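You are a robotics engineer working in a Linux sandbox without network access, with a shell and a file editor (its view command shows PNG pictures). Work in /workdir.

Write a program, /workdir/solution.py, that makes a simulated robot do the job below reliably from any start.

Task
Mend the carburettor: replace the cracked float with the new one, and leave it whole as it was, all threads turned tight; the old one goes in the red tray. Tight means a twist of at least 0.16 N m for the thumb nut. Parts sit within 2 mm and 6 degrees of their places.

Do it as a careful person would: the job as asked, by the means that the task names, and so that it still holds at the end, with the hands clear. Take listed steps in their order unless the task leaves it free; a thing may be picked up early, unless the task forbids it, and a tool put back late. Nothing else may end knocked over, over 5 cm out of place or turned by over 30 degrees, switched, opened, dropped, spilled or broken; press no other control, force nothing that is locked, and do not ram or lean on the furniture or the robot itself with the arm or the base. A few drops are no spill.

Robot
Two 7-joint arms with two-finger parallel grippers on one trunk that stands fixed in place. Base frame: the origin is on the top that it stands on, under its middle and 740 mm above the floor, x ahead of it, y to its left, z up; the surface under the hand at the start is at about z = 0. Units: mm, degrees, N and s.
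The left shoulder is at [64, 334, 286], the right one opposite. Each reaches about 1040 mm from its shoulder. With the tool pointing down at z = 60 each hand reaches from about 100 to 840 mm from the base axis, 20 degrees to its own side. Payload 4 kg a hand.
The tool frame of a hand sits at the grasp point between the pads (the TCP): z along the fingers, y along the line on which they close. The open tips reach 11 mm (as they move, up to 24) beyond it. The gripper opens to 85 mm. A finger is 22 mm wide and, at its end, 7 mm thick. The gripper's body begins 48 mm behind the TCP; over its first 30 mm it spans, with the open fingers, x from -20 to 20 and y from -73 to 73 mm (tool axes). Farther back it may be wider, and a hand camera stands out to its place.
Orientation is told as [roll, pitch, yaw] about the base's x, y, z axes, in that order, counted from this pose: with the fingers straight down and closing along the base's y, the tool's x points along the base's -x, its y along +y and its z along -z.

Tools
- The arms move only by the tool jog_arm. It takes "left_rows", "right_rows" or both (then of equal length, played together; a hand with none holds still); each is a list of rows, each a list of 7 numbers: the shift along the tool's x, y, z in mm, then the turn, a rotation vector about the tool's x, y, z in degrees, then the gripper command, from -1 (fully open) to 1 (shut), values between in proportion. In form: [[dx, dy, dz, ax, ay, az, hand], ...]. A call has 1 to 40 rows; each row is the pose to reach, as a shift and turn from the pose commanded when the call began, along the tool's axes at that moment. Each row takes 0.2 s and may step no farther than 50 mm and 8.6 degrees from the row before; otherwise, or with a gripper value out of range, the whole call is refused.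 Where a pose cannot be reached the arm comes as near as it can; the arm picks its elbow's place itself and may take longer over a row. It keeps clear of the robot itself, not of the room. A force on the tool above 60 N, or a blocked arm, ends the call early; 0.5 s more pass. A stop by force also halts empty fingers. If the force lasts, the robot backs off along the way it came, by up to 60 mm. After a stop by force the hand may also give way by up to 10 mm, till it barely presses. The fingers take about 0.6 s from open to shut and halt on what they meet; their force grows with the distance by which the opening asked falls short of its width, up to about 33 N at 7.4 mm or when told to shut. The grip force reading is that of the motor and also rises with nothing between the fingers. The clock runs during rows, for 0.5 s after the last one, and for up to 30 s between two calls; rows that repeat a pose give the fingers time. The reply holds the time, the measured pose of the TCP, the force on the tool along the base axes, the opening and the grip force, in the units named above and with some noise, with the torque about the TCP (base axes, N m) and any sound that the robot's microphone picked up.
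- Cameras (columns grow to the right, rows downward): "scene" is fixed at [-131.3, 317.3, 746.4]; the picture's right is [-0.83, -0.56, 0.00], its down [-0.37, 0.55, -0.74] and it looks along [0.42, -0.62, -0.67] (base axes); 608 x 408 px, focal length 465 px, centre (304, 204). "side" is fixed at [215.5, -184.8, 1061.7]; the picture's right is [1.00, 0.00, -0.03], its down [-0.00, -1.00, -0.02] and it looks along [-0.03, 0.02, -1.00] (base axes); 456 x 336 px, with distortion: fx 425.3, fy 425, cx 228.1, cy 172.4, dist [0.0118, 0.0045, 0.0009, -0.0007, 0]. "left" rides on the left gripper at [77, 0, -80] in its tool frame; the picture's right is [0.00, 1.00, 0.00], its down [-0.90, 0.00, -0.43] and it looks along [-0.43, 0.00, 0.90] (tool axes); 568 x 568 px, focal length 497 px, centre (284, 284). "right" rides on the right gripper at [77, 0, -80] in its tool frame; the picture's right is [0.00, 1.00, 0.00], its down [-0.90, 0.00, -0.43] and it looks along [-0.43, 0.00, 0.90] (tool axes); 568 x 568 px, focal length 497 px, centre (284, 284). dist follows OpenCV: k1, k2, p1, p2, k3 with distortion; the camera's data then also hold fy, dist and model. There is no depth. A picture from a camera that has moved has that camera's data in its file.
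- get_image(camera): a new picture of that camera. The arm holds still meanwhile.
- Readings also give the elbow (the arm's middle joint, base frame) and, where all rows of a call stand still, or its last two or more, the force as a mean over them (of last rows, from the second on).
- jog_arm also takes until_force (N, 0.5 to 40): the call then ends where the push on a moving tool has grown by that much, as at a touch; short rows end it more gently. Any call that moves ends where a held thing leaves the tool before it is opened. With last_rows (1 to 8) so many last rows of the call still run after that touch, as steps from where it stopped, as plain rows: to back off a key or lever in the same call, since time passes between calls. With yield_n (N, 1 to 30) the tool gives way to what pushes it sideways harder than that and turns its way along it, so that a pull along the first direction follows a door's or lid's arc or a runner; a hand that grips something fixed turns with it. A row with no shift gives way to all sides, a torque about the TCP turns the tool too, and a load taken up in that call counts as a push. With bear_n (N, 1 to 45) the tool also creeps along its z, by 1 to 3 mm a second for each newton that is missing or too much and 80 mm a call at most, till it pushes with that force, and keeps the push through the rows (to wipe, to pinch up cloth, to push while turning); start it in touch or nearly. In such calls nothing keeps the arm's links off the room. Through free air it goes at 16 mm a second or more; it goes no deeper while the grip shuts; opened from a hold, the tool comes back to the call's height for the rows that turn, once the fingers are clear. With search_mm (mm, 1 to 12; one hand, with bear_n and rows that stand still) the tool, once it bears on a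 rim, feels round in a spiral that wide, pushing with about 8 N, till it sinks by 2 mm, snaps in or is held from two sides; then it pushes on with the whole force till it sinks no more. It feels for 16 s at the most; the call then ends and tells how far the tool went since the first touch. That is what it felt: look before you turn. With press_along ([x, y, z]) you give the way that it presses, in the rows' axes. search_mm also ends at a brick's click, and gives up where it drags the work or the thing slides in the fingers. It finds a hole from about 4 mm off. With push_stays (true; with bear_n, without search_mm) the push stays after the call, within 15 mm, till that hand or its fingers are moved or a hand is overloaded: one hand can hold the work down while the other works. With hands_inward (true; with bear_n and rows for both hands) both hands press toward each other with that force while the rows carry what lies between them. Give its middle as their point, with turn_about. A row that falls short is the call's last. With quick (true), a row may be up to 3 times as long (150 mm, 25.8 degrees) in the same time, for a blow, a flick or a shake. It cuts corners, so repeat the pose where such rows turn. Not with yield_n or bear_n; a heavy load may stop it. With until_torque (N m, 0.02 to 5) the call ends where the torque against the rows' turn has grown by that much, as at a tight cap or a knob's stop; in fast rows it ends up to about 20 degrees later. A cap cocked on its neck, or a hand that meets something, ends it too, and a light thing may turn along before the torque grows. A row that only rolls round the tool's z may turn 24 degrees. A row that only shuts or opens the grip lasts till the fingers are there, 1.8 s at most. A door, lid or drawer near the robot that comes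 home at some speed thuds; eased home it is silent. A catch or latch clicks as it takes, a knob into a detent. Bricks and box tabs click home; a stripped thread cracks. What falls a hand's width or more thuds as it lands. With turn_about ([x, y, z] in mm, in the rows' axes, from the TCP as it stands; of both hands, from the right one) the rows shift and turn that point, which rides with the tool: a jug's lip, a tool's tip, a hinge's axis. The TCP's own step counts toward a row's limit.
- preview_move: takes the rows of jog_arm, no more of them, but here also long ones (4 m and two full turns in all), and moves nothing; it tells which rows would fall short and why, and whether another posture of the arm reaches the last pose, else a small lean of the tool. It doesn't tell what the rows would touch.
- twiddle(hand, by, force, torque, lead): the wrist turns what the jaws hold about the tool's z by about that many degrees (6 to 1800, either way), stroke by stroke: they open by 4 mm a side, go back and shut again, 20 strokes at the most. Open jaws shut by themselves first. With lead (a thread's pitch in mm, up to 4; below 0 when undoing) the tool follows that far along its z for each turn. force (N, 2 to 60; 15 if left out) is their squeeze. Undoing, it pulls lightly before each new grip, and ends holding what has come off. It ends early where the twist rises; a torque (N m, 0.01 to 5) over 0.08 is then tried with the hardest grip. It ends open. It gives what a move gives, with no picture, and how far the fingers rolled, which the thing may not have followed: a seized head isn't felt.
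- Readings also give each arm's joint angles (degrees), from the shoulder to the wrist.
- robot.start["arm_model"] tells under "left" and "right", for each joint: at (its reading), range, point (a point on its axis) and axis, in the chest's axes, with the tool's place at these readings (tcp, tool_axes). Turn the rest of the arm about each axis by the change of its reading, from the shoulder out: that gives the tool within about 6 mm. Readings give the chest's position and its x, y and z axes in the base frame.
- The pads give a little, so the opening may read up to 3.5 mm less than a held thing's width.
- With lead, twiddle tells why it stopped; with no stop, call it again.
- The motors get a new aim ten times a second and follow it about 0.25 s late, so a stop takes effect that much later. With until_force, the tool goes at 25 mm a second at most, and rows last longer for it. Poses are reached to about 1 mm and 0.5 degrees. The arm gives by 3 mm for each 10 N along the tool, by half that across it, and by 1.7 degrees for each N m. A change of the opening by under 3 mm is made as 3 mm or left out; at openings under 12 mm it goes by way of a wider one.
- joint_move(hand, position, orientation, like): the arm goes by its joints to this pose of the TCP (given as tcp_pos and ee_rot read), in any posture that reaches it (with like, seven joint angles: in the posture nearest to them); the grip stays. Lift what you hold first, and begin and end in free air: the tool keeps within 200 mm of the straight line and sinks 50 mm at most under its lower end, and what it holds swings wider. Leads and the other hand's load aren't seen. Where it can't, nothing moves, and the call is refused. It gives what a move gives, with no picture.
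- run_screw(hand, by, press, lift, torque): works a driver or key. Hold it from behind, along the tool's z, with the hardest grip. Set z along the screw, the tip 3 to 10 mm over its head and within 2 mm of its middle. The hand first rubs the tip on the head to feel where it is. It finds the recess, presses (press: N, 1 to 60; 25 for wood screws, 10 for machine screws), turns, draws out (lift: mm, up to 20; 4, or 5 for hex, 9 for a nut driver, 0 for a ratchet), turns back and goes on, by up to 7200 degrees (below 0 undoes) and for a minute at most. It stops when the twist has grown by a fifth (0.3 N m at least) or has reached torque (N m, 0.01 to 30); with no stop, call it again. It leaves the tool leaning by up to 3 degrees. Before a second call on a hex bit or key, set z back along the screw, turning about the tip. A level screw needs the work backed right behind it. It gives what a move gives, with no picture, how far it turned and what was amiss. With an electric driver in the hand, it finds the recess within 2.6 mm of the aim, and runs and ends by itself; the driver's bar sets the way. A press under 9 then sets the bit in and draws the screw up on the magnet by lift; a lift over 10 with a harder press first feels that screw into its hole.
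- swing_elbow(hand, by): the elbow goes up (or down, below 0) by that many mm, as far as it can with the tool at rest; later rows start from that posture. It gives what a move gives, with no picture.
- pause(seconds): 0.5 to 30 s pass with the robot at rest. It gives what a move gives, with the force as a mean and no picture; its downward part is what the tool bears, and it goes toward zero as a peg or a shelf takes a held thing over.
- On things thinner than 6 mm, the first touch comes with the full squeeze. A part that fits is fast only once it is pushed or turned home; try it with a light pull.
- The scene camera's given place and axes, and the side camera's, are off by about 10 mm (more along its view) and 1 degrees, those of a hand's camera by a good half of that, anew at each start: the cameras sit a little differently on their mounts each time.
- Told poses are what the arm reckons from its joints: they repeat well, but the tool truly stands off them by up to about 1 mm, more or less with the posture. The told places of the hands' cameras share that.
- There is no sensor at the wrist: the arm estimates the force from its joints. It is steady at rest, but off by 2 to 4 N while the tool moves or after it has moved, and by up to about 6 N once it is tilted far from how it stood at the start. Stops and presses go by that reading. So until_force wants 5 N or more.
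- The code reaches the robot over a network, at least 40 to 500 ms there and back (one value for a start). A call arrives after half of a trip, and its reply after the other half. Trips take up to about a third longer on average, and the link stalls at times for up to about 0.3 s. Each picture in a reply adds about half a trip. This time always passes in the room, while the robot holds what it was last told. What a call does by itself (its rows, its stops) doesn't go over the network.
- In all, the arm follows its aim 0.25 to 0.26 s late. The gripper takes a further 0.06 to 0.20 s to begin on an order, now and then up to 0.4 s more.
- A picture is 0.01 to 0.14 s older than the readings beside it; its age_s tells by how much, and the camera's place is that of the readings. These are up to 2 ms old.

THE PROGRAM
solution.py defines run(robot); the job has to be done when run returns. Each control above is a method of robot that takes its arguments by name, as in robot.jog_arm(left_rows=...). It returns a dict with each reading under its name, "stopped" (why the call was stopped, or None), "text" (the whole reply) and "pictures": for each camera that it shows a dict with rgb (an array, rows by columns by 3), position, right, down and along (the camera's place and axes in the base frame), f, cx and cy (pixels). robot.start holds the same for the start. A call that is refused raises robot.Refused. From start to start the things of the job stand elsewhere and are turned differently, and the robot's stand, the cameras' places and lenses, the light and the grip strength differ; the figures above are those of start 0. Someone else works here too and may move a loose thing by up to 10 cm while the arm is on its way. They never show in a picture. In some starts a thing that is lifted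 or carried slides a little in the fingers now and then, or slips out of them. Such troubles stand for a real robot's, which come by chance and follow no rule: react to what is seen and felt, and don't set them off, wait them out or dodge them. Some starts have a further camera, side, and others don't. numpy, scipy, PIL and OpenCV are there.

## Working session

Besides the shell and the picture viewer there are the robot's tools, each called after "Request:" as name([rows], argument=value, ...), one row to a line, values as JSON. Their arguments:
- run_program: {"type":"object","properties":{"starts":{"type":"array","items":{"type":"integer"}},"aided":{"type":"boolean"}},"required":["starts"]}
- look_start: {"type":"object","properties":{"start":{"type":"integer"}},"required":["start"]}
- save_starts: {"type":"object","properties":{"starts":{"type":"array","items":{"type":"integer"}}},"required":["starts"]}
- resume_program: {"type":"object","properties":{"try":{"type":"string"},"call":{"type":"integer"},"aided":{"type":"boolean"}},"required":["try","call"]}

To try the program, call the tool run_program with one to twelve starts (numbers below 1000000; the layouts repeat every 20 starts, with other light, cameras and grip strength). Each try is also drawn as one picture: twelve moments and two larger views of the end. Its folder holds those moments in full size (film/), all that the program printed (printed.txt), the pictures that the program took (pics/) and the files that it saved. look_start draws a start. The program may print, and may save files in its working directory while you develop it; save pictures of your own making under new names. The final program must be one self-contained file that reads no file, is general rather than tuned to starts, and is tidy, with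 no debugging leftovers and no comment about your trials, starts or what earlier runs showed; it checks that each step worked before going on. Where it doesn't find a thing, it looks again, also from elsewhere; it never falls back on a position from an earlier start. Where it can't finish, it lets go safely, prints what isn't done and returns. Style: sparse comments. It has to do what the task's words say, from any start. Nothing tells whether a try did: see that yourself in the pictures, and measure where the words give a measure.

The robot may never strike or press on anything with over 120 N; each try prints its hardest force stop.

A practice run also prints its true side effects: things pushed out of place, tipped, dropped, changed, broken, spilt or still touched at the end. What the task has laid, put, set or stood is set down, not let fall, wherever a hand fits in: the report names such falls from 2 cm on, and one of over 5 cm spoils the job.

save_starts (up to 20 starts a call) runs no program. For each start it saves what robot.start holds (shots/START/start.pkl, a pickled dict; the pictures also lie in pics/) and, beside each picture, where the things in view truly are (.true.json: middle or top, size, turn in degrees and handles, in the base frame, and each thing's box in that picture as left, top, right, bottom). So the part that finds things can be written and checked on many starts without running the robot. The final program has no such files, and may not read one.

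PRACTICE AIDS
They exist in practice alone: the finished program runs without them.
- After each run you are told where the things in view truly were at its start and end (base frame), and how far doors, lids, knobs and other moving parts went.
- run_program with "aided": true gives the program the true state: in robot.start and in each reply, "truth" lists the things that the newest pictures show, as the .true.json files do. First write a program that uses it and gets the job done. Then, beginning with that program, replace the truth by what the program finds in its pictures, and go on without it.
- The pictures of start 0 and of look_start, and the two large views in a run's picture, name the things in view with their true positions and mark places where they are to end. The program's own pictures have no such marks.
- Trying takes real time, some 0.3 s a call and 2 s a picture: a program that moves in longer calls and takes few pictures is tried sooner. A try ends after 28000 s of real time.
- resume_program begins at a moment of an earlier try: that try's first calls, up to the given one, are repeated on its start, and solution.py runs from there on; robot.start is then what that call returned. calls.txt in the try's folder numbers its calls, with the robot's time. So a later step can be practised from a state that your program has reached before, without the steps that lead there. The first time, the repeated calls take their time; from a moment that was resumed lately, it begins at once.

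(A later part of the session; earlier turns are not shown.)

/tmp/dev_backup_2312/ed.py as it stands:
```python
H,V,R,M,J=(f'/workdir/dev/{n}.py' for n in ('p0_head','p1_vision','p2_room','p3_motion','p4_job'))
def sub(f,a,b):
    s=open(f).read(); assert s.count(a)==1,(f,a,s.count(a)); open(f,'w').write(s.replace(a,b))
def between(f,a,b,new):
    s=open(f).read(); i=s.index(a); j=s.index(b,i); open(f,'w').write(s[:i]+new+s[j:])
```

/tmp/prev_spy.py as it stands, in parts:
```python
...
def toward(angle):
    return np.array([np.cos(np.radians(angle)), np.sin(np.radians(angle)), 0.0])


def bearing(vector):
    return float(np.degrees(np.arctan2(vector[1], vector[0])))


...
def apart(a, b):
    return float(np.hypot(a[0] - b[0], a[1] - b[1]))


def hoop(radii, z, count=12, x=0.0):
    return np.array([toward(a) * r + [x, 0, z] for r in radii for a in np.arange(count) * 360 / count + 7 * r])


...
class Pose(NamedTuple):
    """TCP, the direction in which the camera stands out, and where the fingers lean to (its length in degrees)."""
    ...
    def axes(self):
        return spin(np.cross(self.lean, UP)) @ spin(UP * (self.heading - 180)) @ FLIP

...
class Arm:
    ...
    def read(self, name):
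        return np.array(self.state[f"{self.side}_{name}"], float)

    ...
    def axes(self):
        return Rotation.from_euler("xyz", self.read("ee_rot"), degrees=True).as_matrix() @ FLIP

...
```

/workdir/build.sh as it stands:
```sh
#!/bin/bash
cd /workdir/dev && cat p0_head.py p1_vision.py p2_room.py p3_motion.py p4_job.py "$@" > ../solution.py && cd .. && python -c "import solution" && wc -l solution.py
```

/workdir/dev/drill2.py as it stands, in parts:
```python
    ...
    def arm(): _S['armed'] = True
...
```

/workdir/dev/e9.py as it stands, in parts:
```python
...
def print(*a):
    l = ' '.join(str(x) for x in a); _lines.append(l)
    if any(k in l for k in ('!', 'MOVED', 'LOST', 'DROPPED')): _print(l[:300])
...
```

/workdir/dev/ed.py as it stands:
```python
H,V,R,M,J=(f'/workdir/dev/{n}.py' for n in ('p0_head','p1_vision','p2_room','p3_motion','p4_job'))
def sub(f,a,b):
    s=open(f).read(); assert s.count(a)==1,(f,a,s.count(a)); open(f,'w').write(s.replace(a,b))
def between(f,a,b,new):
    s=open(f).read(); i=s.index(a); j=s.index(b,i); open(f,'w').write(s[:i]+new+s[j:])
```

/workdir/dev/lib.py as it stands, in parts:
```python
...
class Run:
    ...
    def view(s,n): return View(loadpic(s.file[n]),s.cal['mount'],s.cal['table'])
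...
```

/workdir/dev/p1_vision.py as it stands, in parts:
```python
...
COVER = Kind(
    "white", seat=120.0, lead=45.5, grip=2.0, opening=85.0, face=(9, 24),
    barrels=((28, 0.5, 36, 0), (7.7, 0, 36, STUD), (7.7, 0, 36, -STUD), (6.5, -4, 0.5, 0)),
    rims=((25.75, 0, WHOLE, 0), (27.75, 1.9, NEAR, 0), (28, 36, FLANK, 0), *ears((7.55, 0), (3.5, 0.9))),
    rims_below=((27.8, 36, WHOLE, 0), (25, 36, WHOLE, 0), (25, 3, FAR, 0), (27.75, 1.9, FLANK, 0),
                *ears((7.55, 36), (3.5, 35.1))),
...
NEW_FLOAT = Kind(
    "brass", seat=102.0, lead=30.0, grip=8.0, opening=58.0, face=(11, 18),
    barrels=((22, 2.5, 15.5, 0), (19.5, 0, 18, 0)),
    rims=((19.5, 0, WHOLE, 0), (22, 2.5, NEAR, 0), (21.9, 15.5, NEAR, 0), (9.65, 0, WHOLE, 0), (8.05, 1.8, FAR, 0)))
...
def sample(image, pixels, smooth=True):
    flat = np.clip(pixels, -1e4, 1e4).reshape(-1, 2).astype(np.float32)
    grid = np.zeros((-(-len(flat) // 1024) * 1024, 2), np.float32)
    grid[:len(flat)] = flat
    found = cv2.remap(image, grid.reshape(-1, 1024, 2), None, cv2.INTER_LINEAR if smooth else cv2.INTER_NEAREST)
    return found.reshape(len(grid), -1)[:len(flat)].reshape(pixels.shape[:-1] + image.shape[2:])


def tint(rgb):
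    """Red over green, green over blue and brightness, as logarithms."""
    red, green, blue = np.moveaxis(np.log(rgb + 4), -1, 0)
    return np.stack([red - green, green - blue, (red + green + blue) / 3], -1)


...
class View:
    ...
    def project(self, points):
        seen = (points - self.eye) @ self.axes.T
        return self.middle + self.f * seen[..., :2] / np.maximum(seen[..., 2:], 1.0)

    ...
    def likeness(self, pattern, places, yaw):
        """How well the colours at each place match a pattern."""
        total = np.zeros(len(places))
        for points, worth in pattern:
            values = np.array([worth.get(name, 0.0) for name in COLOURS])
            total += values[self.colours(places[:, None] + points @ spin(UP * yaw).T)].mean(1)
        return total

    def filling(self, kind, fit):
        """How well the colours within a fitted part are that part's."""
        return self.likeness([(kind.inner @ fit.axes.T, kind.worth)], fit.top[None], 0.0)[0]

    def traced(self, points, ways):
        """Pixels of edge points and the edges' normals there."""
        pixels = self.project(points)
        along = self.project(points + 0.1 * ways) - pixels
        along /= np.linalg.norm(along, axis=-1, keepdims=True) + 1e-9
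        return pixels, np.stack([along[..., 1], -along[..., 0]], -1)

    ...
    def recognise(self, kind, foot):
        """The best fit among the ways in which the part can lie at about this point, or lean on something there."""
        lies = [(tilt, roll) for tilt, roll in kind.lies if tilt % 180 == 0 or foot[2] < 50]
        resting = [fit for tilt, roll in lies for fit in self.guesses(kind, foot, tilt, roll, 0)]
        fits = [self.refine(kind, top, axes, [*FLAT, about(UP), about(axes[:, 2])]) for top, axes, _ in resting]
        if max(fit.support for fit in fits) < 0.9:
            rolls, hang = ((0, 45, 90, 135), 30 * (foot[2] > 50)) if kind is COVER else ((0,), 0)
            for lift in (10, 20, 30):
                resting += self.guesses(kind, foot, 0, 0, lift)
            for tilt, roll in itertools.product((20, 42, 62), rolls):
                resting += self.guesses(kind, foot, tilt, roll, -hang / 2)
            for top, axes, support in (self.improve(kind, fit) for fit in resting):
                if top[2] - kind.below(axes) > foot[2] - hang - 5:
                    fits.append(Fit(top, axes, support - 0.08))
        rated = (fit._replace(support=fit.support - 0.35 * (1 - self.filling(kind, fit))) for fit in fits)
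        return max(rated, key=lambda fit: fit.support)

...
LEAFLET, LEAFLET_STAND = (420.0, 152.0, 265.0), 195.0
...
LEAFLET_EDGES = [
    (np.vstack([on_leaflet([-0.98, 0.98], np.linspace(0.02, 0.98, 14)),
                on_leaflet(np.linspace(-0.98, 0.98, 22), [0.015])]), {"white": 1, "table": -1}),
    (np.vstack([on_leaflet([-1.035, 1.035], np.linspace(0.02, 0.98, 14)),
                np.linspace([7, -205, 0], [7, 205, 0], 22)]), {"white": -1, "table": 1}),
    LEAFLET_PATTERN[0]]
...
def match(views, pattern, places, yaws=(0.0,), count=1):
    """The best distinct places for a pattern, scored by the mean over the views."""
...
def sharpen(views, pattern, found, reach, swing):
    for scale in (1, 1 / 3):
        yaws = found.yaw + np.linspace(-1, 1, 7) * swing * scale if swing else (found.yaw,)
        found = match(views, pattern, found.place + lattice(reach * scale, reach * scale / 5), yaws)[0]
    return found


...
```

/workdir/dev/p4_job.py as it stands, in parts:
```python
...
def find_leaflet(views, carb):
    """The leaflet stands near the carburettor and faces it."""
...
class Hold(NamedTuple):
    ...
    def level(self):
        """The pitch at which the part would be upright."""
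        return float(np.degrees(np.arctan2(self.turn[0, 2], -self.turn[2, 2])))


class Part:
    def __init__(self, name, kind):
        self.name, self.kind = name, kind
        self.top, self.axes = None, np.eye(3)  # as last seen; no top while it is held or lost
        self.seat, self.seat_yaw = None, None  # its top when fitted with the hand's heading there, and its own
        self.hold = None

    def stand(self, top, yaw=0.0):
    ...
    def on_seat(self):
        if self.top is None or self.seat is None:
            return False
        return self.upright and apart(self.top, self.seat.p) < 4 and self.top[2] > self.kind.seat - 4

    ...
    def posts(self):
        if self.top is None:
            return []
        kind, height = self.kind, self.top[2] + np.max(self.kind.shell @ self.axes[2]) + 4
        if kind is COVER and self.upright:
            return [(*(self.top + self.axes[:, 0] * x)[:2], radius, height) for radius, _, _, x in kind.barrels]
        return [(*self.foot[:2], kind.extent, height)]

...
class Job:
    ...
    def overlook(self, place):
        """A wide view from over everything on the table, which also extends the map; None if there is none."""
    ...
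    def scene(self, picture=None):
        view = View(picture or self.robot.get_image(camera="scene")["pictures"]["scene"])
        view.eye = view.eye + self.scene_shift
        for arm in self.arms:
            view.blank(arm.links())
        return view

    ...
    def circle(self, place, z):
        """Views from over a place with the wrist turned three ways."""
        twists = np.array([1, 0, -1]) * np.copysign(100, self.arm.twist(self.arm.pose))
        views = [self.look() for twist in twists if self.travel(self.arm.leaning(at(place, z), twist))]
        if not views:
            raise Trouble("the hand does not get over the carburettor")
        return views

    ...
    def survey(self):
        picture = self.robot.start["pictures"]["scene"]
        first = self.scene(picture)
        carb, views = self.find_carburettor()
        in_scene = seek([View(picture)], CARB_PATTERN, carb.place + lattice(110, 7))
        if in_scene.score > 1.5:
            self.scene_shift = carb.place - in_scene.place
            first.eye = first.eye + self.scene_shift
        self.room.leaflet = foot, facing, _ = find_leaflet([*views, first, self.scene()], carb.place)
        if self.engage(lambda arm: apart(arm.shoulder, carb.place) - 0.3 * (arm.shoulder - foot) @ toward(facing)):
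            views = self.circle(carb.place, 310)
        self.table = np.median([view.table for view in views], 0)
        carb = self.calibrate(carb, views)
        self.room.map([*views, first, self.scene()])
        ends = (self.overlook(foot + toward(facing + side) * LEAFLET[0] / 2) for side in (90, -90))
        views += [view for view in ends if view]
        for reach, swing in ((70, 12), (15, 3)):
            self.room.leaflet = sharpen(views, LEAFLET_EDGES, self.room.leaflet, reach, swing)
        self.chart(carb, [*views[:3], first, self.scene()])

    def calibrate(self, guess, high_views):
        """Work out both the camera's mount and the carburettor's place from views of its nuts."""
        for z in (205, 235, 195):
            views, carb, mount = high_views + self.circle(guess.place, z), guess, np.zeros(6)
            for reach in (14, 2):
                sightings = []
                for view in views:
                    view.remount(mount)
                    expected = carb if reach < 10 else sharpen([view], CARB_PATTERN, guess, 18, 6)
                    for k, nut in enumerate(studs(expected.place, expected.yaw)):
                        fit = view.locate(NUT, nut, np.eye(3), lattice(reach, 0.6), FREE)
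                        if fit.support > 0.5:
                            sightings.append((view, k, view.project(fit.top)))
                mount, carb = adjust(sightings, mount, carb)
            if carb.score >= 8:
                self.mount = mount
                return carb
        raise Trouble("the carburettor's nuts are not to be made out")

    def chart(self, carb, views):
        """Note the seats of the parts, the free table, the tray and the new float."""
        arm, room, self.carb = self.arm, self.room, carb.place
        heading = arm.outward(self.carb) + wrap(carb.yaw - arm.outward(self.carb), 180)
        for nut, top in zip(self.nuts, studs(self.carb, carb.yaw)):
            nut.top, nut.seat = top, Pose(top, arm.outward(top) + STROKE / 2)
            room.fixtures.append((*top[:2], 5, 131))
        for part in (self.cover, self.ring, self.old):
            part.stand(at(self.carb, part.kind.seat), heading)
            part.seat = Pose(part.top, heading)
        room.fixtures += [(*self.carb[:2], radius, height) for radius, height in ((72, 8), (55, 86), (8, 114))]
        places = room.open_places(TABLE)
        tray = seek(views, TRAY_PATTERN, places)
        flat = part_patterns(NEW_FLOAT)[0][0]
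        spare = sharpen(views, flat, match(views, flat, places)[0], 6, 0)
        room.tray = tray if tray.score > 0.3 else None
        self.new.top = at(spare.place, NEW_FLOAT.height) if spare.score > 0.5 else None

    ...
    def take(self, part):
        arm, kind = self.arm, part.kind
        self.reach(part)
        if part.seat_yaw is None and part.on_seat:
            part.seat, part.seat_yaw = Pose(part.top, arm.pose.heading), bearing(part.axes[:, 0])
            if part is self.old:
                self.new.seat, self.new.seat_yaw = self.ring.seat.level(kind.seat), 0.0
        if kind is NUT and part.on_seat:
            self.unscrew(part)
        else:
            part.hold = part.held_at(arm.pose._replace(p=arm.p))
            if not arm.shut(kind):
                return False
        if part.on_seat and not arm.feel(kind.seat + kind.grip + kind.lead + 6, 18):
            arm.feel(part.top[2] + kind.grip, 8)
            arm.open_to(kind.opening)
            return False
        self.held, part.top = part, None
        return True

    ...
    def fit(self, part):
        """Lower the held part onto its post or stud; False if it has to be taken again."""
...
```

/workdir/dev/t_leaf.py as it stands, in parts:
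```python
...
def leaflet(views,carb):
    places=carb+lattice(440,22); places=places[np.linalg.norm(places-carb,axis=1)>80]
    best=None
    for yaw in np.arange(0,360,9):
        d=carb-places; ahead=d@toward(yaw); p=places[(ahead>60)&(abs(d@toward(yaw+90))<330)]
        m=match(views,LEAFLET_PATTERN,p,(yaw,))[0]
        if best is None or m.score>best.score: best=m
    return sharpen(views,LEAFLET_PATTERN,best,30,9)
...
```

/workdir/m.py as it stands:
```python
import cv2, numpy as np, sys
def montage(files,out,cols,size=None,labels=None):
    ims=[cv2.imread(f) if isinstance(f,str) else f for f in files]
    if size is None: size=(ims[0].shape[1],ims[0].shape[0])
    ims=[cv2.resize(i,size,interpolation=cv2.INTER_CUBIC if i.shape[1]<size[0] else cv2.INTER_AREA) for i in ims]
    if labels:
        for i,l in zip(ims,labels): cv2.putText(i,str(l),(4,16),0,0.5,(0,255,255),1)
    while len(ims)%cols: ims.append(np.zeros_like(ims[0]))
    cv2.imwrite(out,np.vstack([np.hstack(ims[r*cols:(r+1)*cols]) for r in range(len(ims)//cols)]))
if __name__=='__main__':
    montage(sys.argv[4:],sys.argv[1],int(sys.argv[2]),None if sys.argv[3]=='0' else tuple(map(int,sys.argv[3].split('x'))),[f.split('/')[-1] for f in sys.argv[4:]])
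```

```bash
cd /workdir; cat > /tmp/t2.py <<'E'
exec(open('/workdir/dev/lib.py').read())
rows=[]
for path in sorted(glob.glob('/workdir/runs/03[5-9]_start*')):
    try: R=Run(path)
    except Exception: continue
    L=R.D['log']
    for n in sorted({r['n'] for r in R.D['refs'] if r['kind']=='COVER' and r['tag'].endswith('find')}):
        if n not in R.file: continue
        tr=[t for e in L[max(0,n-3):n] for t in e['out'].get('truth') or [] if 'cover' in t['name'] and 'centre' in t]
        if not tr or tr[-1]['tilt'] not in (0,1,179,180): continue
        c=np.array(tr[-1]['centre'])
        fits=[r for r in R.D['refs'] if r['kind']=='COVER' and r['n']==n and apart(r['top'],c)<8]
        up=[r for r in fits if r['axes'][2,2]>0.99]; dn=[r for r in fits if r['axes'][2,2]<-0.99]
        if not up: continue
        v=R.view(n); u=max(up,key=lambda r:r['support'])
        light=tint(sample(v.rgb,v.project(u['top']+hoop((11,15,19,23),0,24)@u['axes'].T)))[:,2]
        rows.append((tr[-1]['tilt']>90,path[-3:],n,u['support'],max([r['support'] for r in dn],default=0),light.std(),np.ptp(np.percentile(light,[10,90]))))
for r in sorted(rows): print(r[0],r[1],r[2],*(f'{x:.2f}' for x in r[3:]))
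E
python /tmp/t2.py
```

```text
False 113 40 0.97 0.74 0.01 0.03
False 116 460 0.96 0.71 0.05 0.13
False 130 218 0.92 0.57 0.01 0.03
False 130 454 0.96 0.65 0.02 0.05
False 135 379 1.00 0.74 0.04 0.12
False 140 221 0.90 0.68 0.02 0.05
False 140 224 0.90 0.72 0.01 0.03
False 140 283 0.90 0.69 0.02 0.05
False 140 286 0.90 0.74 0.01 0.03
False 140 500 0.95 0.65 0.01 0.04
False 140 517 0.97 0.71 0.02 0.05
False 140 555 0.90 0.68 0.04 0.11
False 140 558 0.91 0.69 0.02 0.04
False 140 594 1.00 0.68 0.04 0.10
False 140 618 0.95 0.67 0.01 0.03
False 140 694 1.00 0.73 0.04 0.10
False 141 344 0.95 0.62 0.03 0.09
False 142 227 0.92 0.72 0.03 0.07
False 142 230 0.91 0.72 0.03 0.08
False 142 322 0.98 0.00 0.02 0.05
False 142 329 0.98 0.00 0.02 0.05
False 142 413 1.00 0.75 0.04 0.10
False 143 501 0.96 0.70 0.01 0.03
False 143 578 0.99 0.67 0.02 0.05
False 143 674 0.96 0.62 0.02 0.05
False 143 717 0.91 0.65 0.02 0.05
False 144 270 1.00 0.00 0.01 0.03
False 144 273 0.99 0.65 0.01 0.03
False 144 336 0.99 0.00 0.02 0.05
False 144 339 0.98 0.00 0.01 0.04
False 146 320 0.99 0.65 0.01 0.03
False 146 364 0.98 0.69 0.01 0.03
False 149 232 0.99 0.70 0.03 0.09
False 149 348 1.00 0.69 0.02 0.07
False 149 351 0.98 0.66 0.02 0.06
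False 149 410 0.97 0.69 0.02 0.04
False 149 458 0.87 0.79 0.09 0.24
False 149 462 0.88 0.69 0.02 0.05
False 149 603 0.99 0.78 0.01 0.03
False 149 606 0.92 0.00 0.13 0.33
False 149 653 0.98 0.70 0.02 0.05
False 149 732 0.97 0.64 0.02 0.04
False 151 372 1.00 0.70 0.03 0.07
False 151 375 1.00 0.69 0.03 0.07
False 151 392 0.98 0.72 0.03 0.07
False 151 438 0.91 0.73 0.01 0.04
False 151 442 0.79 0.00 0.02 0.05
False 151 596 0.97 0.73 0.02 0.05
False 151 662 1.00 0.77 0.03 0.07
False 151 684 0.99 0.80 0.03 0.07
True 113 8 0.92 0.95 0.55 1.38
True 113 21 0.96 0.96 0.51 1.29
True 113 254 0.75 0.86 0.40 1.05
True 113 258 0.86 0.90 0.32 0.71
True 113 530 0.90 0.94 0.55 1.39
True 113 545 0.65 0.47 0.51 1.28
True 113 551 0.58 0.43 0.45 1.21
True 113 557 0.86 0.95 0.50 1.31
True 113 577 0.94 0.97 0.49 1.25
True 113 598 0.94 0.97 0.50 1.27
True 113 616 0.89 0.96 0.49 1.21
True 113 641 0.91 0.97 0.49 1.24
True 113 663 0.92 0.97 0.48 1.22
True 113 701 0.91 0.97 0.51 1.26
True 113 704 0.90 0.97 0.51 1.26
True 113 726 0.90 0.96 0.50 1.26
True 113 749 0.89 0.97 0.48 1.23
True 113 771 0.90 0.96 0.50 1.27
True 113 793 0.89 0.97 0.50 1.24
True 113 815 0.96 0.97 0.49 1.23
True 140 351 0.92 0.90 0.60 1.51
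True 140 357 0.92 0.91 0.60 1.52
True 140 363 0.94 0.91 0.61 1.53
True 140 376 0.91 0.90 0.61 1.53
True 140 379 0.91 0.90 0.53 1.39
True 140 396 0.92 0.93 0.36 0.92
True 140 399 0.91 0.92 0.36 0.92
True 140 439 0.94 0.89 0.58 1.46
True 140 442 0.94 0.90 0.59 1.46
True 140 450 0.95 0.91 0.60 1.49
True 140 469 0.95 0.95 0.37 0.93
True 140 472 0.93 0.92 0.37 0.93
True 140 478 0.93 0.93 0.37 0.92
True 141 365 0.84 0.89 0.52 1.30
True 142 268 0.83 0.91 0.32 0.85
True 142 274 0.80 0.91 0.33 0.86
True 142 289 0.82 0.91 0.32 0.86
True 142 295 0.88 0.90 0.33 0.87
True 142 307 0.83 0.91 0.34 0.94
True 142 310 0.88 0.92 0.34 0.93
True 143 261 0.88 0.93 0.50 1.16
True 143 267 0.86 0.91 0.50 1.21
True 143 275 0.87 0.91 0.50 1.18
True 143 289 0.90 0.94 0.50 1.18
True 143 308 0.93 0.95 0.61 1.51
True 143 332 0.95 0.94 0.66 1.57
True 143 370 0.87 0.93 0.51 1.23
True 143 373 0.80 0.91 0.51 1.21
True 143 397 0.95 0.94 0.66 1.56
True 143 438 0.85 0.93 0.50 1.21
True 143 441 0.88 0.93 0.51 1.23
True 143 464 0.94 0.95 0.65 1.59
True 143 467 0.92 0.93 0.64 1.54
True 143 651 0.92 0.96 0.59 1.43
True 144 252 0.61 0.96 0.50 1.23
True 144 255 0.84 0.96 0.47 1.18
True 144 294 0.81 0.88 0.45 1.16
True 144 300 0.80 0.88 0.43 1.14
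True 144 316 0.83 0.95 0.51 1.32
True 144 319 0.80 0.95 0.51 1.31
True 146 237 0.91 0.95 0.59 1.51
True 146 240 0.91 0.94 0.60 1.52
True 146 253 0.91 0.94 0.65 1.66
True 146 266 0.93 0.95 0.60 1.50
True 146 272 0.92 0.96 0.62 1.52
True 146 288 0.93 0.92 0.62 1.58
True 146 291 0.88 0.93 0.55 1.38
True 146 294 0.91 0.93 0.63 1.63
True 146 297 0.89 0.93 0.54 1.37
True 149 501 0.94 0.93 0.52 1.26
True 149 568 0.92 0.95 0.54 1.32
True 149 571 0.94 0.95 0.55 1.34
True 149 587 0.92 0.95 0.52 1.25
True 149 590 0.94 0.96 0.52 1.26
True 149 691 0.93 0.95 0.57 1.37
True 149 697 0.92 0.94 0.56 1.34
True 149 710 0.91 0.95 0.52 1.29
True 149 713 0.91 0.95 0.52 1.26
```

```bash
cd /workdir; cat > /tmp/e.py <<'E'
exec(open('/workdir/dev/ed.py').read())
between(V,'    def filling(self, kind, fit):','    def traced(','''    def doubt(self, kind, fit):
        """How much the colours within a fitted part speak against it. A cover's top is even, its hollow is not."""
        doubt = 0.35 * (1 - self.likeness([(kind.inner @ fit.axes.T, kind.worth)], fit.top[None], 0.0)[0])
        if kind is COVER and fit.axes[2, 2] > 0.8:
            face = self.project(fit.top + hoop([11, 15, 19, 23], 0, 24) @ fit.axes.T)
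            doubt += np.clip(tint(sample(self.rgb, face))[:, 2].std() - 0.15, 0, 0.2)
        return doubt

''')
sub(V,'fit.support - 0.35 * (1 - self.filling(kind, fit))','fit.support - self.doubt(kind, fit)')
between(J,'        ends = (self.overlook(foot','    def calibrate(','''        self.trace_leaflet(views)
        self.chart(carb, [*views, first, self.scene()])

    def trace_leaflet(self, views):
        """Fit its edges from over both its ends; where they are not borne out, seek it afresh in wider views."""
        for _ in range(3):
            foot, facing, _ = self.room.leaflet
            ends = (self.overlook(foot + toward(facing + side) * LEAFLET[0] / 2) for side in (90, -90))
            views = views + [view for view in ends if view]
            for reach, swing in ((70, 12), (15, 3)):
                self.room.leaflet = sharpen(views, LEAFLET_EDGES, self.room.leaflet, reach, swing)
            if self.room.leaflet.score > 0.45:
                return
            views = self.circle(self.carb, 400)
            self.room.leaflet = find_leaflet(views, self.carb)

''')
sub(J,"        self.seat, self.seat_yaw = None, None  # its top when fitted with the hand's heading there, and its own\n        self.hold = None\n",
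      "        self.seat, self.seat_yaw = None, 0.0  # its top when fitted with the hand's heading there, and its own\n        self.hold = None  # from its first grip on\n")
sub(J,'''            part.seat = Pose(part.top, heading)
''','''            part.seat, part.seat_yaw = Pose(part.top, heading), heading
        self.new.seat = self.old.seat
''')
sub(J,'''        if part.seat_yaw is None and part.on_seat:
            part.seat, part.seat_yaw = Pose(part.top, arm.pose.heading), bearing(part.axes[:, 0])
            if part is self.old:
                self.new.seat, self.new.seat_yaw = self.ring.seat.level(kind.seat), 0.0
''','''        if part.hold is None and part.on_seat:
            part.seat, part.seat_yaw = Pose(part.top, arm.pose.heading), bearing(part.axes[:, 0])
            if part is self.ring:
                self.new.seat = part.seat.level(NEW_FLOAT.seat)
''')
sub(J,'''        if self.top is None or self.seat is None:
            return False
        return self.upright and apart''','''        if self.top is None:
            return False
        return self.upright and apart''')
E
python /tmp/e.py; grep -n "\.seat is\|on_seat\|\.hold" dev/p*.py | cut -c1-160; grep -n "filling" dev/*.py | cut -c1-100; cat dev/resume.py dev/prep.py
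```

```text
dev/p2_room.py:120:                if part.top is not None and part.kind.colour == kind.colour and (part.kind is NUT or not part.on_seat)]
dev/p4_job.py:55:        self.hold = None  # from its first grip on
dev/p4_job.py:76:    def on_seat(self):
dev/p4_job.py:127:            load = self.held.hold.offset + self.held.kind.shell[::3] @ self.held.hold.turn.T
dev/p4_job.py:388:        perches = [GASKET] + [other.top[2] for other in (self.old, self.new, self.cover) if other.on_seat]
dev/p4_job.py:414:        top, axes = arm.p + arm.axes @ part.hold.offset, arm.axes @ part.hold.turn
dev/p4_job.py:443:        if not self.ring.on_seat:
dev/p4_job.py:451:        if part.on_seat:
dev/p4_job.py:467:            if part.on_seat or self.room.clearances(self.arm.body(pose.shifted(lift), hand), part).min() > 0:
dev/p4_job.py:504:        if not self.travel(grip.shifted(hover)) or part.upright and not self.measure(part, 5 if part.on_seat else 14):
dev/p4_job.py:526:            if grip is None or misses >= 2 and not part.on_seat:
dev/p4_job.py:541:        if part.hold is None and part.on_seat:
dev/p4_job.py:545:        if kind is NUT and part.on_seat:
dev/p4_job.py:548:            part.hold = part.held_at(arm.pose._replace(p=arm.p))
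dev/p4_job.py:551:        if part.on_seat and not arm.feel(kind.seat + kind.grip + kind.lead + 6, 18):
dev/p4_job.py:561:        nut.hold = Hold(UP * NUT.grip, FLIP, 0.0)
dev/p4_job.py:578:        drop = part.kind.below(pose.axes @ part.hold.turn) - pose.axes[2] @ part.hold.offset
dev/p4_job.py:588:            self.held, part.top, part.axes = None, arm.p + arm.axes @ part.hold.offset, arm.axes @ part.hold.turn
dev/p4_job.py:589:            if abs(pose.pitch - part.hold.level) < 30:
dev/p4_job.py:608:        hold, pitch, refused = part.hold, part.righting(part.hold), []
dev/p4_job.py:631:            if abs(part.hold.level) > 2:
dev/p4_job.py:657:        if abs(part.hold.level) < 2 and abs(part.hold.pitch) < 2 and self.travel(part.seat.level(above)):
dev/t_rec.py:26:        out.append(dict(path=path,n=n,name=name,fit=tuple(f),t=t,old=old,fill=v.fill

_C = _pickle.load(open('/workdir/dev/ctx.pkl', 'rb'))
_init = Job.__init__
def _resume_init(job, robot):
    real = robot.start; robot.start = _C['start']; _init(job, robot); robot.start = real; c = _C['cal']; _S['job'] = job
    for a in job.arms: a.state = real; a.sync(); a.opening = 85.0 if a.side != c['side'] else _C['opening']
    job.arm = [a for a in job.arms if a.side == c['side']][0]; idle = [a for a in job.arms if a is not job.arm][0]; room = job.room
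    job.mount, job.table, job.scene_shift = c['mount'], c['table'], c['shift']; _S['cal'] = c
    room.idle_arm = np.vstack([idle.links(), idle.body(idle.pose, hand_balls(85))])
    room.leaflet = Match(*_C['leaflet']); room.bare = c['bare']; room.edges = ConvexHull(np.vstack([room.bare, room.stand])[:, :2]).equations
    g = globals(); keep = g['match'], g['sharpen']; g['match'] = lambda *a, **k: [Match(np.zeros(3), 0, 0)]; g['sharpen'] = lambda *a, **k: Match(np.zeros(3), 0, 0)
    Job._chart(job, Match(*c['carb']), []); g['match'], g['sharpen'] = keep
    room.tray = Match(*_C['tray']); job.new.seat = job.old.seat
    for p in room.parts:
        p.seat_yaw = bearing(p.axes[:, 0])
        if p.name in _C['parts']: t = _C['parts'][p.name]; p.stand(at(t['centre'], t['centre'][2] + p.kind.height / 2), t['yaw'])
        if p.name == _C['lost']: p.top = None
Job.__init__ = _resume_init
def _steps(job):
    part = [p for p in job.room.parts if p.name == _C['lost']][0]
    yield 'bring', partial(job.bring, part, job.lay_in_tray if part is job.old else job.lay_aside)
    while not part.upright: yield 'again', partial(job.bring, part, job.lay_aside)
Job.steps = lambda job: list(itertools.islice(_steps(job), 1))

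def _steps(job):
    part = [p for p in job.room.parts if p.name == _C['lost']][0]
    yield 'bring', partial(job.bring, part, job.lay_in_tray if part is job.old else job.fit if _C.get('fit') else job.lay_aside)
# prep.py run call part-name : context for resume.py
exec(open('/workdir/dev/t_leaf2.py').read().split("if __name__")[0])
path,n,lost='runs/'+sys.argv[1],int(sys.argv[2]),sys.argv[3]; R=Run(path); L=R.D['log']; k=int(path.split('start')[-1])
while L[n-1]['call']!='jog_arm': n-=1
parts={}; tray=None
for T in [R.D['start']['truth']]+[e['out'].get('truth') or [] for e in L[:n+3]]:
    T=[t for t in T if 'centre' in t]; nuts=[t for t in T if t['name']=='thumb nut']
    if len(nuts)==2: parts['first nut'],parts['second nut']=nuts
    for t in T:
        if t['name']=='red tray': tray=(at(t['centre'],0),t['yaw'],1)
        if t['name'] in ('baffle ring','new float','cracked float'): parts[t['name']]=t
        if t['name']=='float chamber cover': parts['cover']=t
st=start(k%20); st={**st,'pictures':{a:{x:y for x,y in b.items() if x!='rgb'} for a,b in st['pictures'].items()}}
pickle.dump(dict(start=st,cal=R.cal,leaflet=tuple(true_leaf(path)),tray=tray,parts=parts,lost=lost,opening=1.0,fit=len(sys.argv)>4),open('/workdir/dev/ctx.pkl','wb'))
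print('resume at',n,{a:(b['centre'],b['tilt']) for a,b in parts.items()}); print(open(path+'/calls.txt').read().split('\n')[n-1][:100])
os.system('./build.sh spy.py resume.py')
```

```bash
cd /workdir; cat > /tmp/t2.py <<'E'
exec(open('/workdir/dev/lib.py').read())
import re
bad=0;tot=0
for path in ['/workdir/runs/038_start%d'%s for s in (140,143,149,151)]:
    R=Run(path); L=R.D['log']
    for l in open(path+'/notes.txt'):
        m=re.match(r'\s*(\d+).*recognise \[([^\]]*)\]',l)
        if not m: continue
        n=int(m[1]); foot=np.array(m[2].split(),float)
        if not any(r['n']==n and r['kind']=='COVER' for r in R.D['refs']): continue
        tr=[t for e in L[max(0,n-3):n] for t in e['out'].get('truth') or [] if 'cover' in t['name'] and 'centre' in t]
        if not tr or tr[-1]['tilt'] not in (0,1,179,180) or apart(tr[-1]['centre'],foot)>30: continue
        if (n+int(path[-3:]))%2 and n not in (332,397,501): continue
        f=R.view(n).recognise(COVER,foot); t=np.degrees(np.arccos(np.clip(f.axes[2,2],-1,1))); tot+=1
        if abs(t-tr[-1]['tilt'])>10 or n in (332,397,501): bad+=abs(t-tr[-1]['tilt'])>10; print(path[-3:],n,foot,'true',tr[-1]['tilt'],'got',round(t),round(f.support,2))
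print(bad,tot)
E
timeout 550 python /tmp/t2.py; ./build.sh spy.py; awk 'length>120' dev/p[0-4]*.py; df -h /workdir | tail -1
```

```text
143 332 [ 382.5 -362.2   -0.1] true 180 got 180 0.85
143 397 [ 382.4 -347.1   -0.3] true 180 got 180 0.84
143 501 [ 415.7 -427.4    0. ] true 0 got 0 0.89
149 501 [370.6 -73.5   0. ] true 180 got 180 0.85
0 34
1631 solution.py
/dev/vda        252G  3.0G   79G   4% /
```

Request:
run_program(starts=[143,145,147,148,150,152,153,154,155,156,157,158], aided=true)

```text
start 143: the program ran to its end; ended at 1159 s after 607 calls; force stops 0; side effects: none; picture: runs/039_start143/film.png
truly, at the start (base frame, mm): new float middle [126.0, 51.0, 9.0], turned 130.0 degrees; float chamber cover middle [270.0, -100.0, 104.0], turned -90.0 degrees; thumb nut middle [270.0, -62.0, 127.0], turned -90.0 degrees; thumb nut middle [270.0, -138.0, 127.0], turned -90.0 degrees; red tray top [214.0, -349.0, 4.0], turned -113.0 degrees; leaflet middle [511.0, -204.0, 133.0], turned -90.0 degrees; red tray middle [214.0, -349.0, 14.0], turned -113.0 degrees
truly, at the end (base frame, mm): new float middle [270.0, -100.0, 93.0], turned 140.0 degrees; float chamber cover middle [270.0, -99.0, 104.0], turned -90.0 degrees; thumb nut middle [270.0, -62.0, 127.0], turned 35.0 degrees; thumb nut middle [270.0, -138.0, 127.0], turned 26.0 degrees; cracked float middle [219.0, -349.0, 13.0], turned -36.0 degrees; red tray top [214.0, -349.0, 4.0], turned -113.0 degrees; leaflet middle [511.0, -204.0, 133.0], turned -90.0 degrees; red tray middle [214.0, -349.0, 14.0], turned -113.0 degrees
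308 601.6 . shut kind -> False at [ 338.2 -226.7 25.2] err [ 0.6 -0.1 0.7] tw 30 w 40.2 F [-1.8 -0.3 -0.5] g 0.0 J [ 8 34 -16 134 34 16 -3]
308 601.6 < take baffle ring -> False
321 618.7 . shut kind -> False at [ 352. -236.9 24.9] err [ 0.7 -0.3 0.4] tw 18 w 40.2 F [-0.1 -1.4 1.1] g 0.2 J [ 7 34 -14 132 29 16 -11]
321 618.7 < take baffle ring -> False
333 638.8 < find baffle ring -> None top [ 370.6 -134.3 9. ] tilt 0 line None true [370.0, -135.0, 5.0] yaw -159.0 tilt 0
The float is replaced and both nuts are tight.
calls 607 t 1158.9 cpu 15

start 145: the program ran to its end; ended at 1040 s after 597 calls; force stops 0; side effects: none; picture: runs/039_start145/film.png
truly, at the start (base frame, mm): new float middle [406.0, -89.0, 9.0], turned 109.0 degrees; float chamber cover middle [320.0, -200.0, 104.0], turned -90.0 degrees; thumb nut middle [320.0, -162.0, 127.0], turned -90.0 degrees; thumb nut middle [320.0, -238.0, 127.0], turned -90.0 degrees; red tray top [230.0, -383.0, 4.0], turned -107.0 degrees; leaflet middle [584.0, -317.0, 133.0], turned -96.0 degrees; red tray middle [230.0, -383.0, 14.0], turned -107.0 degrees
truly, at the end (base frame, mm): new float middle [320.0, -200.0, 93.0], turned -166.0 degrees; float chamber cover middle [320.0, -200.0, 104.0], turned -90.0 degrees; thumb nut middle [320.0, -162.0, 127.0], turned 59.0 degrees; thumb nut middle [320.0, -238.0, 127.0], turned 27.0 degrees; cracked float middle [230.0, -382.0, 13.0], turned 165.0 degrees; red tray top [230.0, -383.0, 4.0], turned -107.0 degrees; red tray middle [230.0, -383.0, 14.0], turned -107.0 degrees; leaflet middle [584.0, -317.0, 133.0], turned -96.0 degrees
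306 545.3 < find baffle ring -> None top [ 460.7 -276.2 9. ] tilt 0 line None true [461.0, -276.0, 5.0] yaw -175.0 tilt 0
The float is replaced and both nuts are tight.
calls 597 t 1039.6 cpu 14

start 147: the program ran to its end; ended at 1059 s after 593 calls; force stops 0; side effects: none; picture: runs/039_start147/film.png
truly, at the start (base frame, mm): new float middle [138.0, 60.0, 9.0], turned 72.0 degrees; float chamber cover middle [270.0, -50.0, 104.0], turned -90.0 degrees; thumb nut middle [270.0, -12.0, 127.0], turned -90.0 degrees; thumb nut middle [270.0, -88.0, 127.0], turned -90.0 degrees; red tray top [211.0, -281.0, 4.0], turned -112.0 degrees; leaflet middle [530.0, -60.0, 133.0], turned -84.0 degrees; red tray middle [211.0, -281.0, 14.0], turned -112.0 degrees
truly, at the end (base frame, mm): new float middle [270.0, -49.0, 93.0], turned 84.0 degrees; float chamber cover middle [271.0, -50.0, 104.0], turned -90.0 degrees; thumb nut middle [270.0, -12.0, 127.0], turned 19.0 degrees; thumb nut middle [270.0, -88.0, 127.0], turned 60.0 degrees; cracked float middle [207.0, -277.0, 13.0], turned -25.0 degrees; red tray top [211.0, -281.0, 4.0], turned -112.0 degrees; leaflet middle [530.0, -60.0, 133.0], turned -84.0 degrees; red tray middle [211.0, -281.0, 14.0], turned -112.0 degrees
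322 564.6 ! jog_arm heard: thud | stopped in row 7 (right hand): the held thing left the tool; the commanded pose is now the measured one
329 575.2 < find cover -> None top [351.3 153.7 36. ] tilt 0 line 75.97423304015948 true [351.0, 154.0, 20.0] yaw -104.0 tilt 0
332 584.5 < find baffle ring -> None top [270.2 -50.3 114. ] tilt 0 line None true [270.0, -50.0, 110.0] yaw -135.0 tilt 0
579 1024.6 ! twiddle fingers rolled: 120.0 | strokes: 2
The float is replaced and both nuts are tight.
calls 593 t 1058.6 cpu 16

start 148: the program ran to its end; ended at 1038 s after 597 calls; force stops 0; side effects: none; picture: runs/039_start148/film.png
truly, at the start (base frame, mm): new float middle [236.0, 63.0, 9.0], turned 14.0 degrees; float chamber cover middle [320.0, -150.0, 104.0], turned -90.0 degrees; thumb nut middle [320.0, -112.0, 127.0], turned -90.0 degrees; thumb nut middle [320.0, -188.0, 127.0], turned -90.0 degrees; red tray top [294.0, -399.0, 4.0], turned -115.0 degrees; leaflet middle [623.0, -108.0, 133.0], turned -110.0 degrees; red tray middle [294.0, -399.0, 14.0], turned -115.0 degrees
truly, at the end (base frame, mm): new float middle [320.0, -150.0, 93.0], turned 37.0 degrees; float chamber cover middle [319.0, -150.0, 104.0], turned -90.0 degrees; thumb nut middle [320.0, -112.0, 127.0], turned 41.0 degrees; thumb nut middle [320.0, -188.0, 127.0], turned -173.0 degrees; cracked float middle [293.0, -400.0, 13.0], turned 154.0 degrees; red tray top [294.0, -399.0, 4.0], turned -115.0 degrees; red tray middle [294.0, -399.0, 14.0], turned -115.0 degrees; leaflet middle [623.0, -108.0, 133.0], turned -110.0 degrees
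459 788.4 ! jog_arm heard: thud | stopped in row 16 (right hand): the held thing left the tool; the commanded pose is now the measured one
466 799.6 < find second nut -> None top [ 378.4 -225.9 14. ] tilt 0 line None true [379.0, -226.0, 7.0] yaw -15.0 tilt 0
The float is replaced and both nuts are tight.
calls 597 t 1037.5 cpu 14

start 150: the program ran to its end; ended at 1087 s after 581 calls; force stops 0; side effects: none; picture: runs/039_start150/film.png
truly, at the start (base frame, mm): new float middle [188.0, -110.0, 9.0], turned 112.0 degrees; float chamber cover middle [320.0, -150.0, 104.0], turned -90.0 degrees; thumb nut middle [320.0, -112.0, 127.0], turned -90.0 degrees; thumb nut middle [320.0, -188.0, 127.0], turned -90.0 degrees; red tray top [291.0, -430.0, 4.0], turned -114.0 degrees; leaflet middle [610.0, -99.0, 133.0], turned -77.0 degrees; red tray middle [291.0, -430.0, 14.0], turned -114.0 degrees
truly, at the end (base frame, mm): new float middle [320.0, -149.0, 93.0], turned 69.0 degrees; float chamber cover middle [320.0, -150.0, 104.0], turned -90.0 degrees; thumb nut middle [320.0, -112.0, 127.0], turned 55.0 degrees; thumb nut middle [320.0, -188.0, 127.0], turned 44.0 degrees; cracked float middle [294.0, -430.0, 13.0], turned 157.0 degrees; red tray top [291.0, -430.0, 4.0], turned -114.0 degrees; leaflet middle [610.0, -99.0, 133.0], turned -77.0 degrees; red tray middle [291.0, -430.0, 14.0], turned -114.0 degrees
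282 548.7 < find new float -> None top [244.3 -46. 18. ] tilt 0 line None true [244.0, -45.0, 9.0] yaw 141.0 tilt 0
The float is replaced and both nuts are tight.
calls 581 t 1086.5 cpu 14

start 152: the program ran to its end; ended at 1106 s after 575 calls; force stops 0; side effects: none; picture: runs/039_start152/film.png
truly, at the start (base frame, mm): new float middle [236.0, -34.0, 9.0], turned 54.0 degrees; float chamber cover middle [320.0, -100.0, 104.0], turned -90.0 degrees; thumb nut middle [320.0, -62.0, 127.0], turned -90.0 degrees; thumb nut middle [320.0, -138.0, 127.0], turned -90.0 degrees; red tray top [326.0, -327.0, 4.0], turned -97.0 degrees; red tray middle [326.0, -327.0, 14.0], turned -97.0 degrees; leaflet middle [574.0, -198.0, 133.0], turned -74.0 degrees
truly, at the end (base frame, mm): new float middle [320.0, -99.0, 93.0], turned 25.0 degrees; float chamber cover middle [320.0, -100.0, 104.0], turned -90.0 degrees; thumb nut middle [320.0, -62.0, 127.0], turned 65.0 degrees; thumb nut middle [320.0, -138.0, 127.0], turned 42.0 degrees; cracked float middle [324.0, -324.0, 13.0], turned -163.0 degrees; red tray top [326.0, -327.0, 4.0], turned -97.0 degrees; leaflet middle [574.0, -198.0, 133.0], turned -74.0 degrees; red tray middle [326.0, -327.0, 14.0], turned -97.0 degrees
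The float is replaced and both nuts are tight.
calls 575 t 1105.9 cpu 13

start 153: the program ran to its end; ended at 1036 s after 588 calls; force stops 0; side effects: none; picture: runs/039_start153/film.png
truly, at the start (base frame, mm): new float middle [601.0, 18.0, 9.0], turned 151.0 degrees; float chamber cover middle [450.0, 20.0, 104.0], turned 0.0 degrees; thumb nut middle [412.0, 20.0, 127.0], turned 0.0 degrees; thumb nut middle [488.0, 20.0, 127.0], turned 0.0 degrees; red tray top [738.0, -78.0, 4.0], turned 16.0 degrees; leaflet middle [395.0, 334.0, 133.0], turned -4.0 degrees
truly, at the end (base frame, mm): new float middle [451.0, 20.0, 93.0], turned 73.0 degrees; float chamber cover middle [451.0, 20.0, 104.0], turned -1.0 degrees; thumb nut middle [412.0, 20.0, 127.0], turned -135.0 degrees; thumb nut middle [488.0, 20.0, 127.0], turned 135.0 degrees; cracked float middle [734.0, -81.0, 13.0], turned 80.0 degrees; red tray top [738.0, -78.0, 4.0], turned 16.0 degrees; leaflet middle [395.0, 334.0, 133.0], turned -4.0 degrees; red tray middle [738.0, -78.0, 14.0], turned 16.0 degrees
The float is replaced and both nuts are tight.
calls 588 t 1035.7 cpu 13

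start 154: the program ran to its end; ended at 1173 s after 658 calls; force stops 0; side effects: none; picture: runs/039_start154/film.png
truly, at the start (base frame, mm): new float middle [774.0, -14.0, 9.0], turned 38.0 degrees; float chamber cover middle [500.0, 30.0, 104.0], turned -180.0 degrees; thumb nut middle [538.0, 30.0, 127.0], turned -180.0 degrees; thumb nut middle [462.0, 30.0, 127.0], turned -180.0 degrees; red tray top [347.0, -54.0, 4.0], turned -157.0 degrees; leaflet middle [462.0, -303.0, 133.0], turned 173.0 degrees; red tray middle [347.0, -54.0, 14.0], turned -157.0 degrees
truly, at the end (base frame, mm): new float middle [501.0, 30.0, 93.0], turned 70.0 degrees; float chamber cover middle [500.0, 30.0, 104.0], turned -180.0 degrees; thumb nut middle [538.0, 30.0, 127.0], turned 41.0 degrees; thumb nut middle [462.0, 30.0, 127.0], turned -125.0 degrees; cracked float middle [350.0, -58.0, 13.0], turned 142.0 degrees; red tray top [347.0, -54.0, 4.0], turned -157.0 degrees; red tray middle [347.0, -54.0, 14.0], turned -157.0 degrees; leaflet middle [462.0, -303.0, 133.0], turned 173.0 degrees
285 521.1 < find new float -> None top [395.1 119. 18. ] tilt 0 line None true [396.0, 119.0, 9.0] yaw 77.0 tilt 0
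480 826.6 ! jog_arm stopped in row 5 (left hand): the held thing left the tool; the commanded pose is now the measured one
487 843.2 < find second nut -> None top [ 518.6 -100. 0. ] tilt 180 line None true [519.0, -100.0, 7.0] yaw 32.0 tilt 180
490 846.1 < find second nut -> None top [ 518.4 -100. 0. ] tilt 180 line None true [519.0, -100.0, 7.0] yaw 32.0 tilt 180
505 885.4 < find second nut -> None top [454.2 159.1 12. ] tilt 90 line -154.21744207827223 true [461.0, 162.0, 12.0] yaw 113.0 tilt 90
511 899.3 < find second nut -> None top [454.4 159.8 12. ] tilt 90 line -159.50021665375897 true [461.0, 162.0, 12.0] yaw 113.0 tilt 90
525 935.6 < find second nut -> None top [497.7 145. 14. ] tilt 0 line None true [498.0, 145.0, 7.0] yaw -124.0 tilt 0
528 938.5 < find second nut -> None top [497.8 145.3 14. ] tilt 0 line None true [498.0, 145.0, 7.0] yaw -124.0 tilt 0
The float is replaced and both nuts are tight.
calls 658 t 1173.0 cpu 24

start 155: the program ran to its end; ended at 1110 s after 576 calls; force stops 0; side effects: none; picture: runs/039_start155/film.png
truly, at the start (base frame, mm): new float middle [327.0, 95.0, 9.0], turned -63.0 degrees; float chamber cover middle [270.0, -150.0, 104.0], turned -90.0 degrees; thumb nut middle [270.0, -112.0, 127.0], turned -90.0 degrees; thumb nut middle [270.0, -188.0, 127.0], turned -90.0 degrees; red tray top [364.0, -368.0, 4.0], turned -79.0 degrees; leaflet middle [567.0, -157.0, 133.0], turned -93.0 degrees; red tray middle [364.0, -368.0, 14.0], turned -79.0 degrees
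truly, at the end (base frame, mm): new float middle [270.0, -150.0, 93.0], turned -31.0 degrees; float chamber cover middle [270.0, -150.0, 104.0], turned -90.0 degrees; thumb nut middle [270.0, -112.0, 127.0], turned 49.0 degrees; thumb nut middle [270.0, -188.0, 127.0], turned 57.0 degrees; cracked float middle [360.0, -367.0, 13.0], turned 167.0 degrees; red tray top [364.0, -368.0, 4.0], turned -79.0 degrees; red tray middle [364.0, -368.0, 14.0], turned -79.0 degrees; leaflet middle [567.0, -157.0, 133.0], turned -93.0 degrees
The float is replaced and both nuts are tight.
calls 576 t 1110.1 cpu 13

start 156: the program ran to its end; ended at 1158 s after 609 calls; force stops 0; side effects: none; picture: runs/039_start156/film.png
truly, at the start (base frame, mm): new float middle [251.0, 92.0, 9.0], turned -137.0 degrees; float chamber cover middle [270.0, -50.0, 104.0], turned -90.0 degrees; thumb nut middle [270.0, -12.0, 127.0], turned -90.0 degrees; thumb nut middle [270.0, -88.0, 127.0], turned -90.0 degrees; red tray top [252.0, -328.0, 4.0], turned -63.0 degrees; leaflet middle [579.0, -113.0, 133.0], turned -75.0 degrees; red tray middle [252.0, -328.0, 14.0], turned -63.0 degrees
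truly, at the end (base frame, mm): new float middle [271.0, -50.0, 93.0], turned -99.0 degrees; float chamber cover middle [270.0, -49.0, 104.0], turned -89.0 degrees; thumb nut middle [270.0, -12.0, 127.0], turned 53.0 degrees; thumb nut middle [270.0, -88.0, 127.0], turned 106.0 degrees; cracked float middle [255.0, -320.0, 13.0], turned 32.0 degrees; red tray top [252.0, -328.0, 4.0], turned -63.0 degrees; leaflet middle [579.0, -113.0, 133.0], turned -75.0 degrees; red tray middle [252.0, -328.0, 14.0], turned -63.0 degrees
334 634.6 . shut kind -> False at [ 364.9 -180.4 31.6] err [-2.6 -0.5 -6.4] tw -0 w 85.2 F [-1.2 1.2 0.1] g 0.0 J [ 13 35 -18 126 28 22 -27]
334 634.6 < take cover -> False
350 667.5 < find cover -> None top [ 405.9 -258.7 36. ] tilt 0 line 47.25902428705985 true [406.0, -259.0, 20.0] yaw -132.0 tilt 0
The float is replaced and both nuts are tight.
calls 609 t 1158.2 cpu 29

start 157: the program ran to its end; ended at 1044 s after 572 calls; force stops 0; side effects: none; picture: runs/039_start157/film.png
truly, at the start (base frame, mm): new float middle [253.0, 32.0, 9.0], turned -66.0 degrees; float chamber cover middle [270.0, -100.0, 104.0], turned -90.0 degrees; thumb nut middle [270.0, -62.0, 127.0], turned -90.0 degrees; thumb nut middle [270.0, -138.0, 127.0], turned -90.0 degrees; red tray top [246.0, -250.0, 4.0], turned -99.0 degrees; leaflet middle [582.0, -55.0, 133.0], turned -87.0 degrees; red tray middle [246.0, -250.0, 14.0], turned -99.0 degrees
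truly, at the end (base frame, mm): new float middle [270.0, -101.0, 93.0], turned -37.0 degrees; float chamber cover middle [270.0, -100.0, 104.0], turned -90.0 degrees; thumb nut middle [270.0, -62.0, 127.0], turned 33.0 degrees; thumb nut middle [270.0, -138.0, 127.0], turned 43.0 degrees; cracked float middle [251.0, -250.0, 13.0], turned -7.0 degrees; red tray top [246.0, -250.0, 4.0], turned -99.0 degrees; red tray middle [246.0, -250.0, 14.0], turned -99.0 degrees; leaflet middle [582.0, -55.0, 133.0], turned -87.0 degrees
The float is replaced and both nuts are tight.
calls 572 t 1044.1 cpu 13

start 158: the program ran to its end; ended at 1043 s after 603 calls; force stops 0; side effects: none; picture: runs/039_start158/film.png
truly, at the start (base frame, mm): new float middle [416.0, 7.0, 9.0], turned -109.0 degrees; float chamber cover middle [370.0, -150.0, 104.0], turned -90.0 degrees; thumb nut middle [370.0, -112.0, 127.0], turned -90.0 degrees; thumb nut middle [370.0, -188.0, 127.0], turned -90.0 degrees; red tray top [346.0, -368.0, 4.0], turned -101.0 degrees; leaflet middle [674.0, -108.0, 133.0], turned -71.0 degrees; red tray middle [346.0, -368.0, 14.0], turned -101.0 degrees
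truly, at the end (base frame, mm): new float middle [369.0, -149.0, 93.0], turned -63.0 degrees; float chamber cover middle [371.0, -150.0, 104.0], turned -90.0 degrees; thumb nut middle [370.0, -112.0, 127.0], turned 61.0 degrees; thumb nut middle [370.0, -188.0, 127.0], turned 27.0 degrees; cracked float middle [346.0, -371.0, 13.0], turned 143.0 degrees; red tray top [346.0, -368.0, 4.0], turned -101.0 degrees; red tray middle [346.0, -368.0, 14.0], turned -101.0 degrees; leaflet middle [674.0, -108.0, 133.0], turned -71.0 degrees
318 557.4 < find baffle ring -> None top [ 450.3 -313.2 9. ] tilt 0 line None true [450.0, -313.0, 5.0] yaw -167.0 tilt 0
The float is replaced and both nuts are tight.
calls 603 t 1043.4 cpu 15
```

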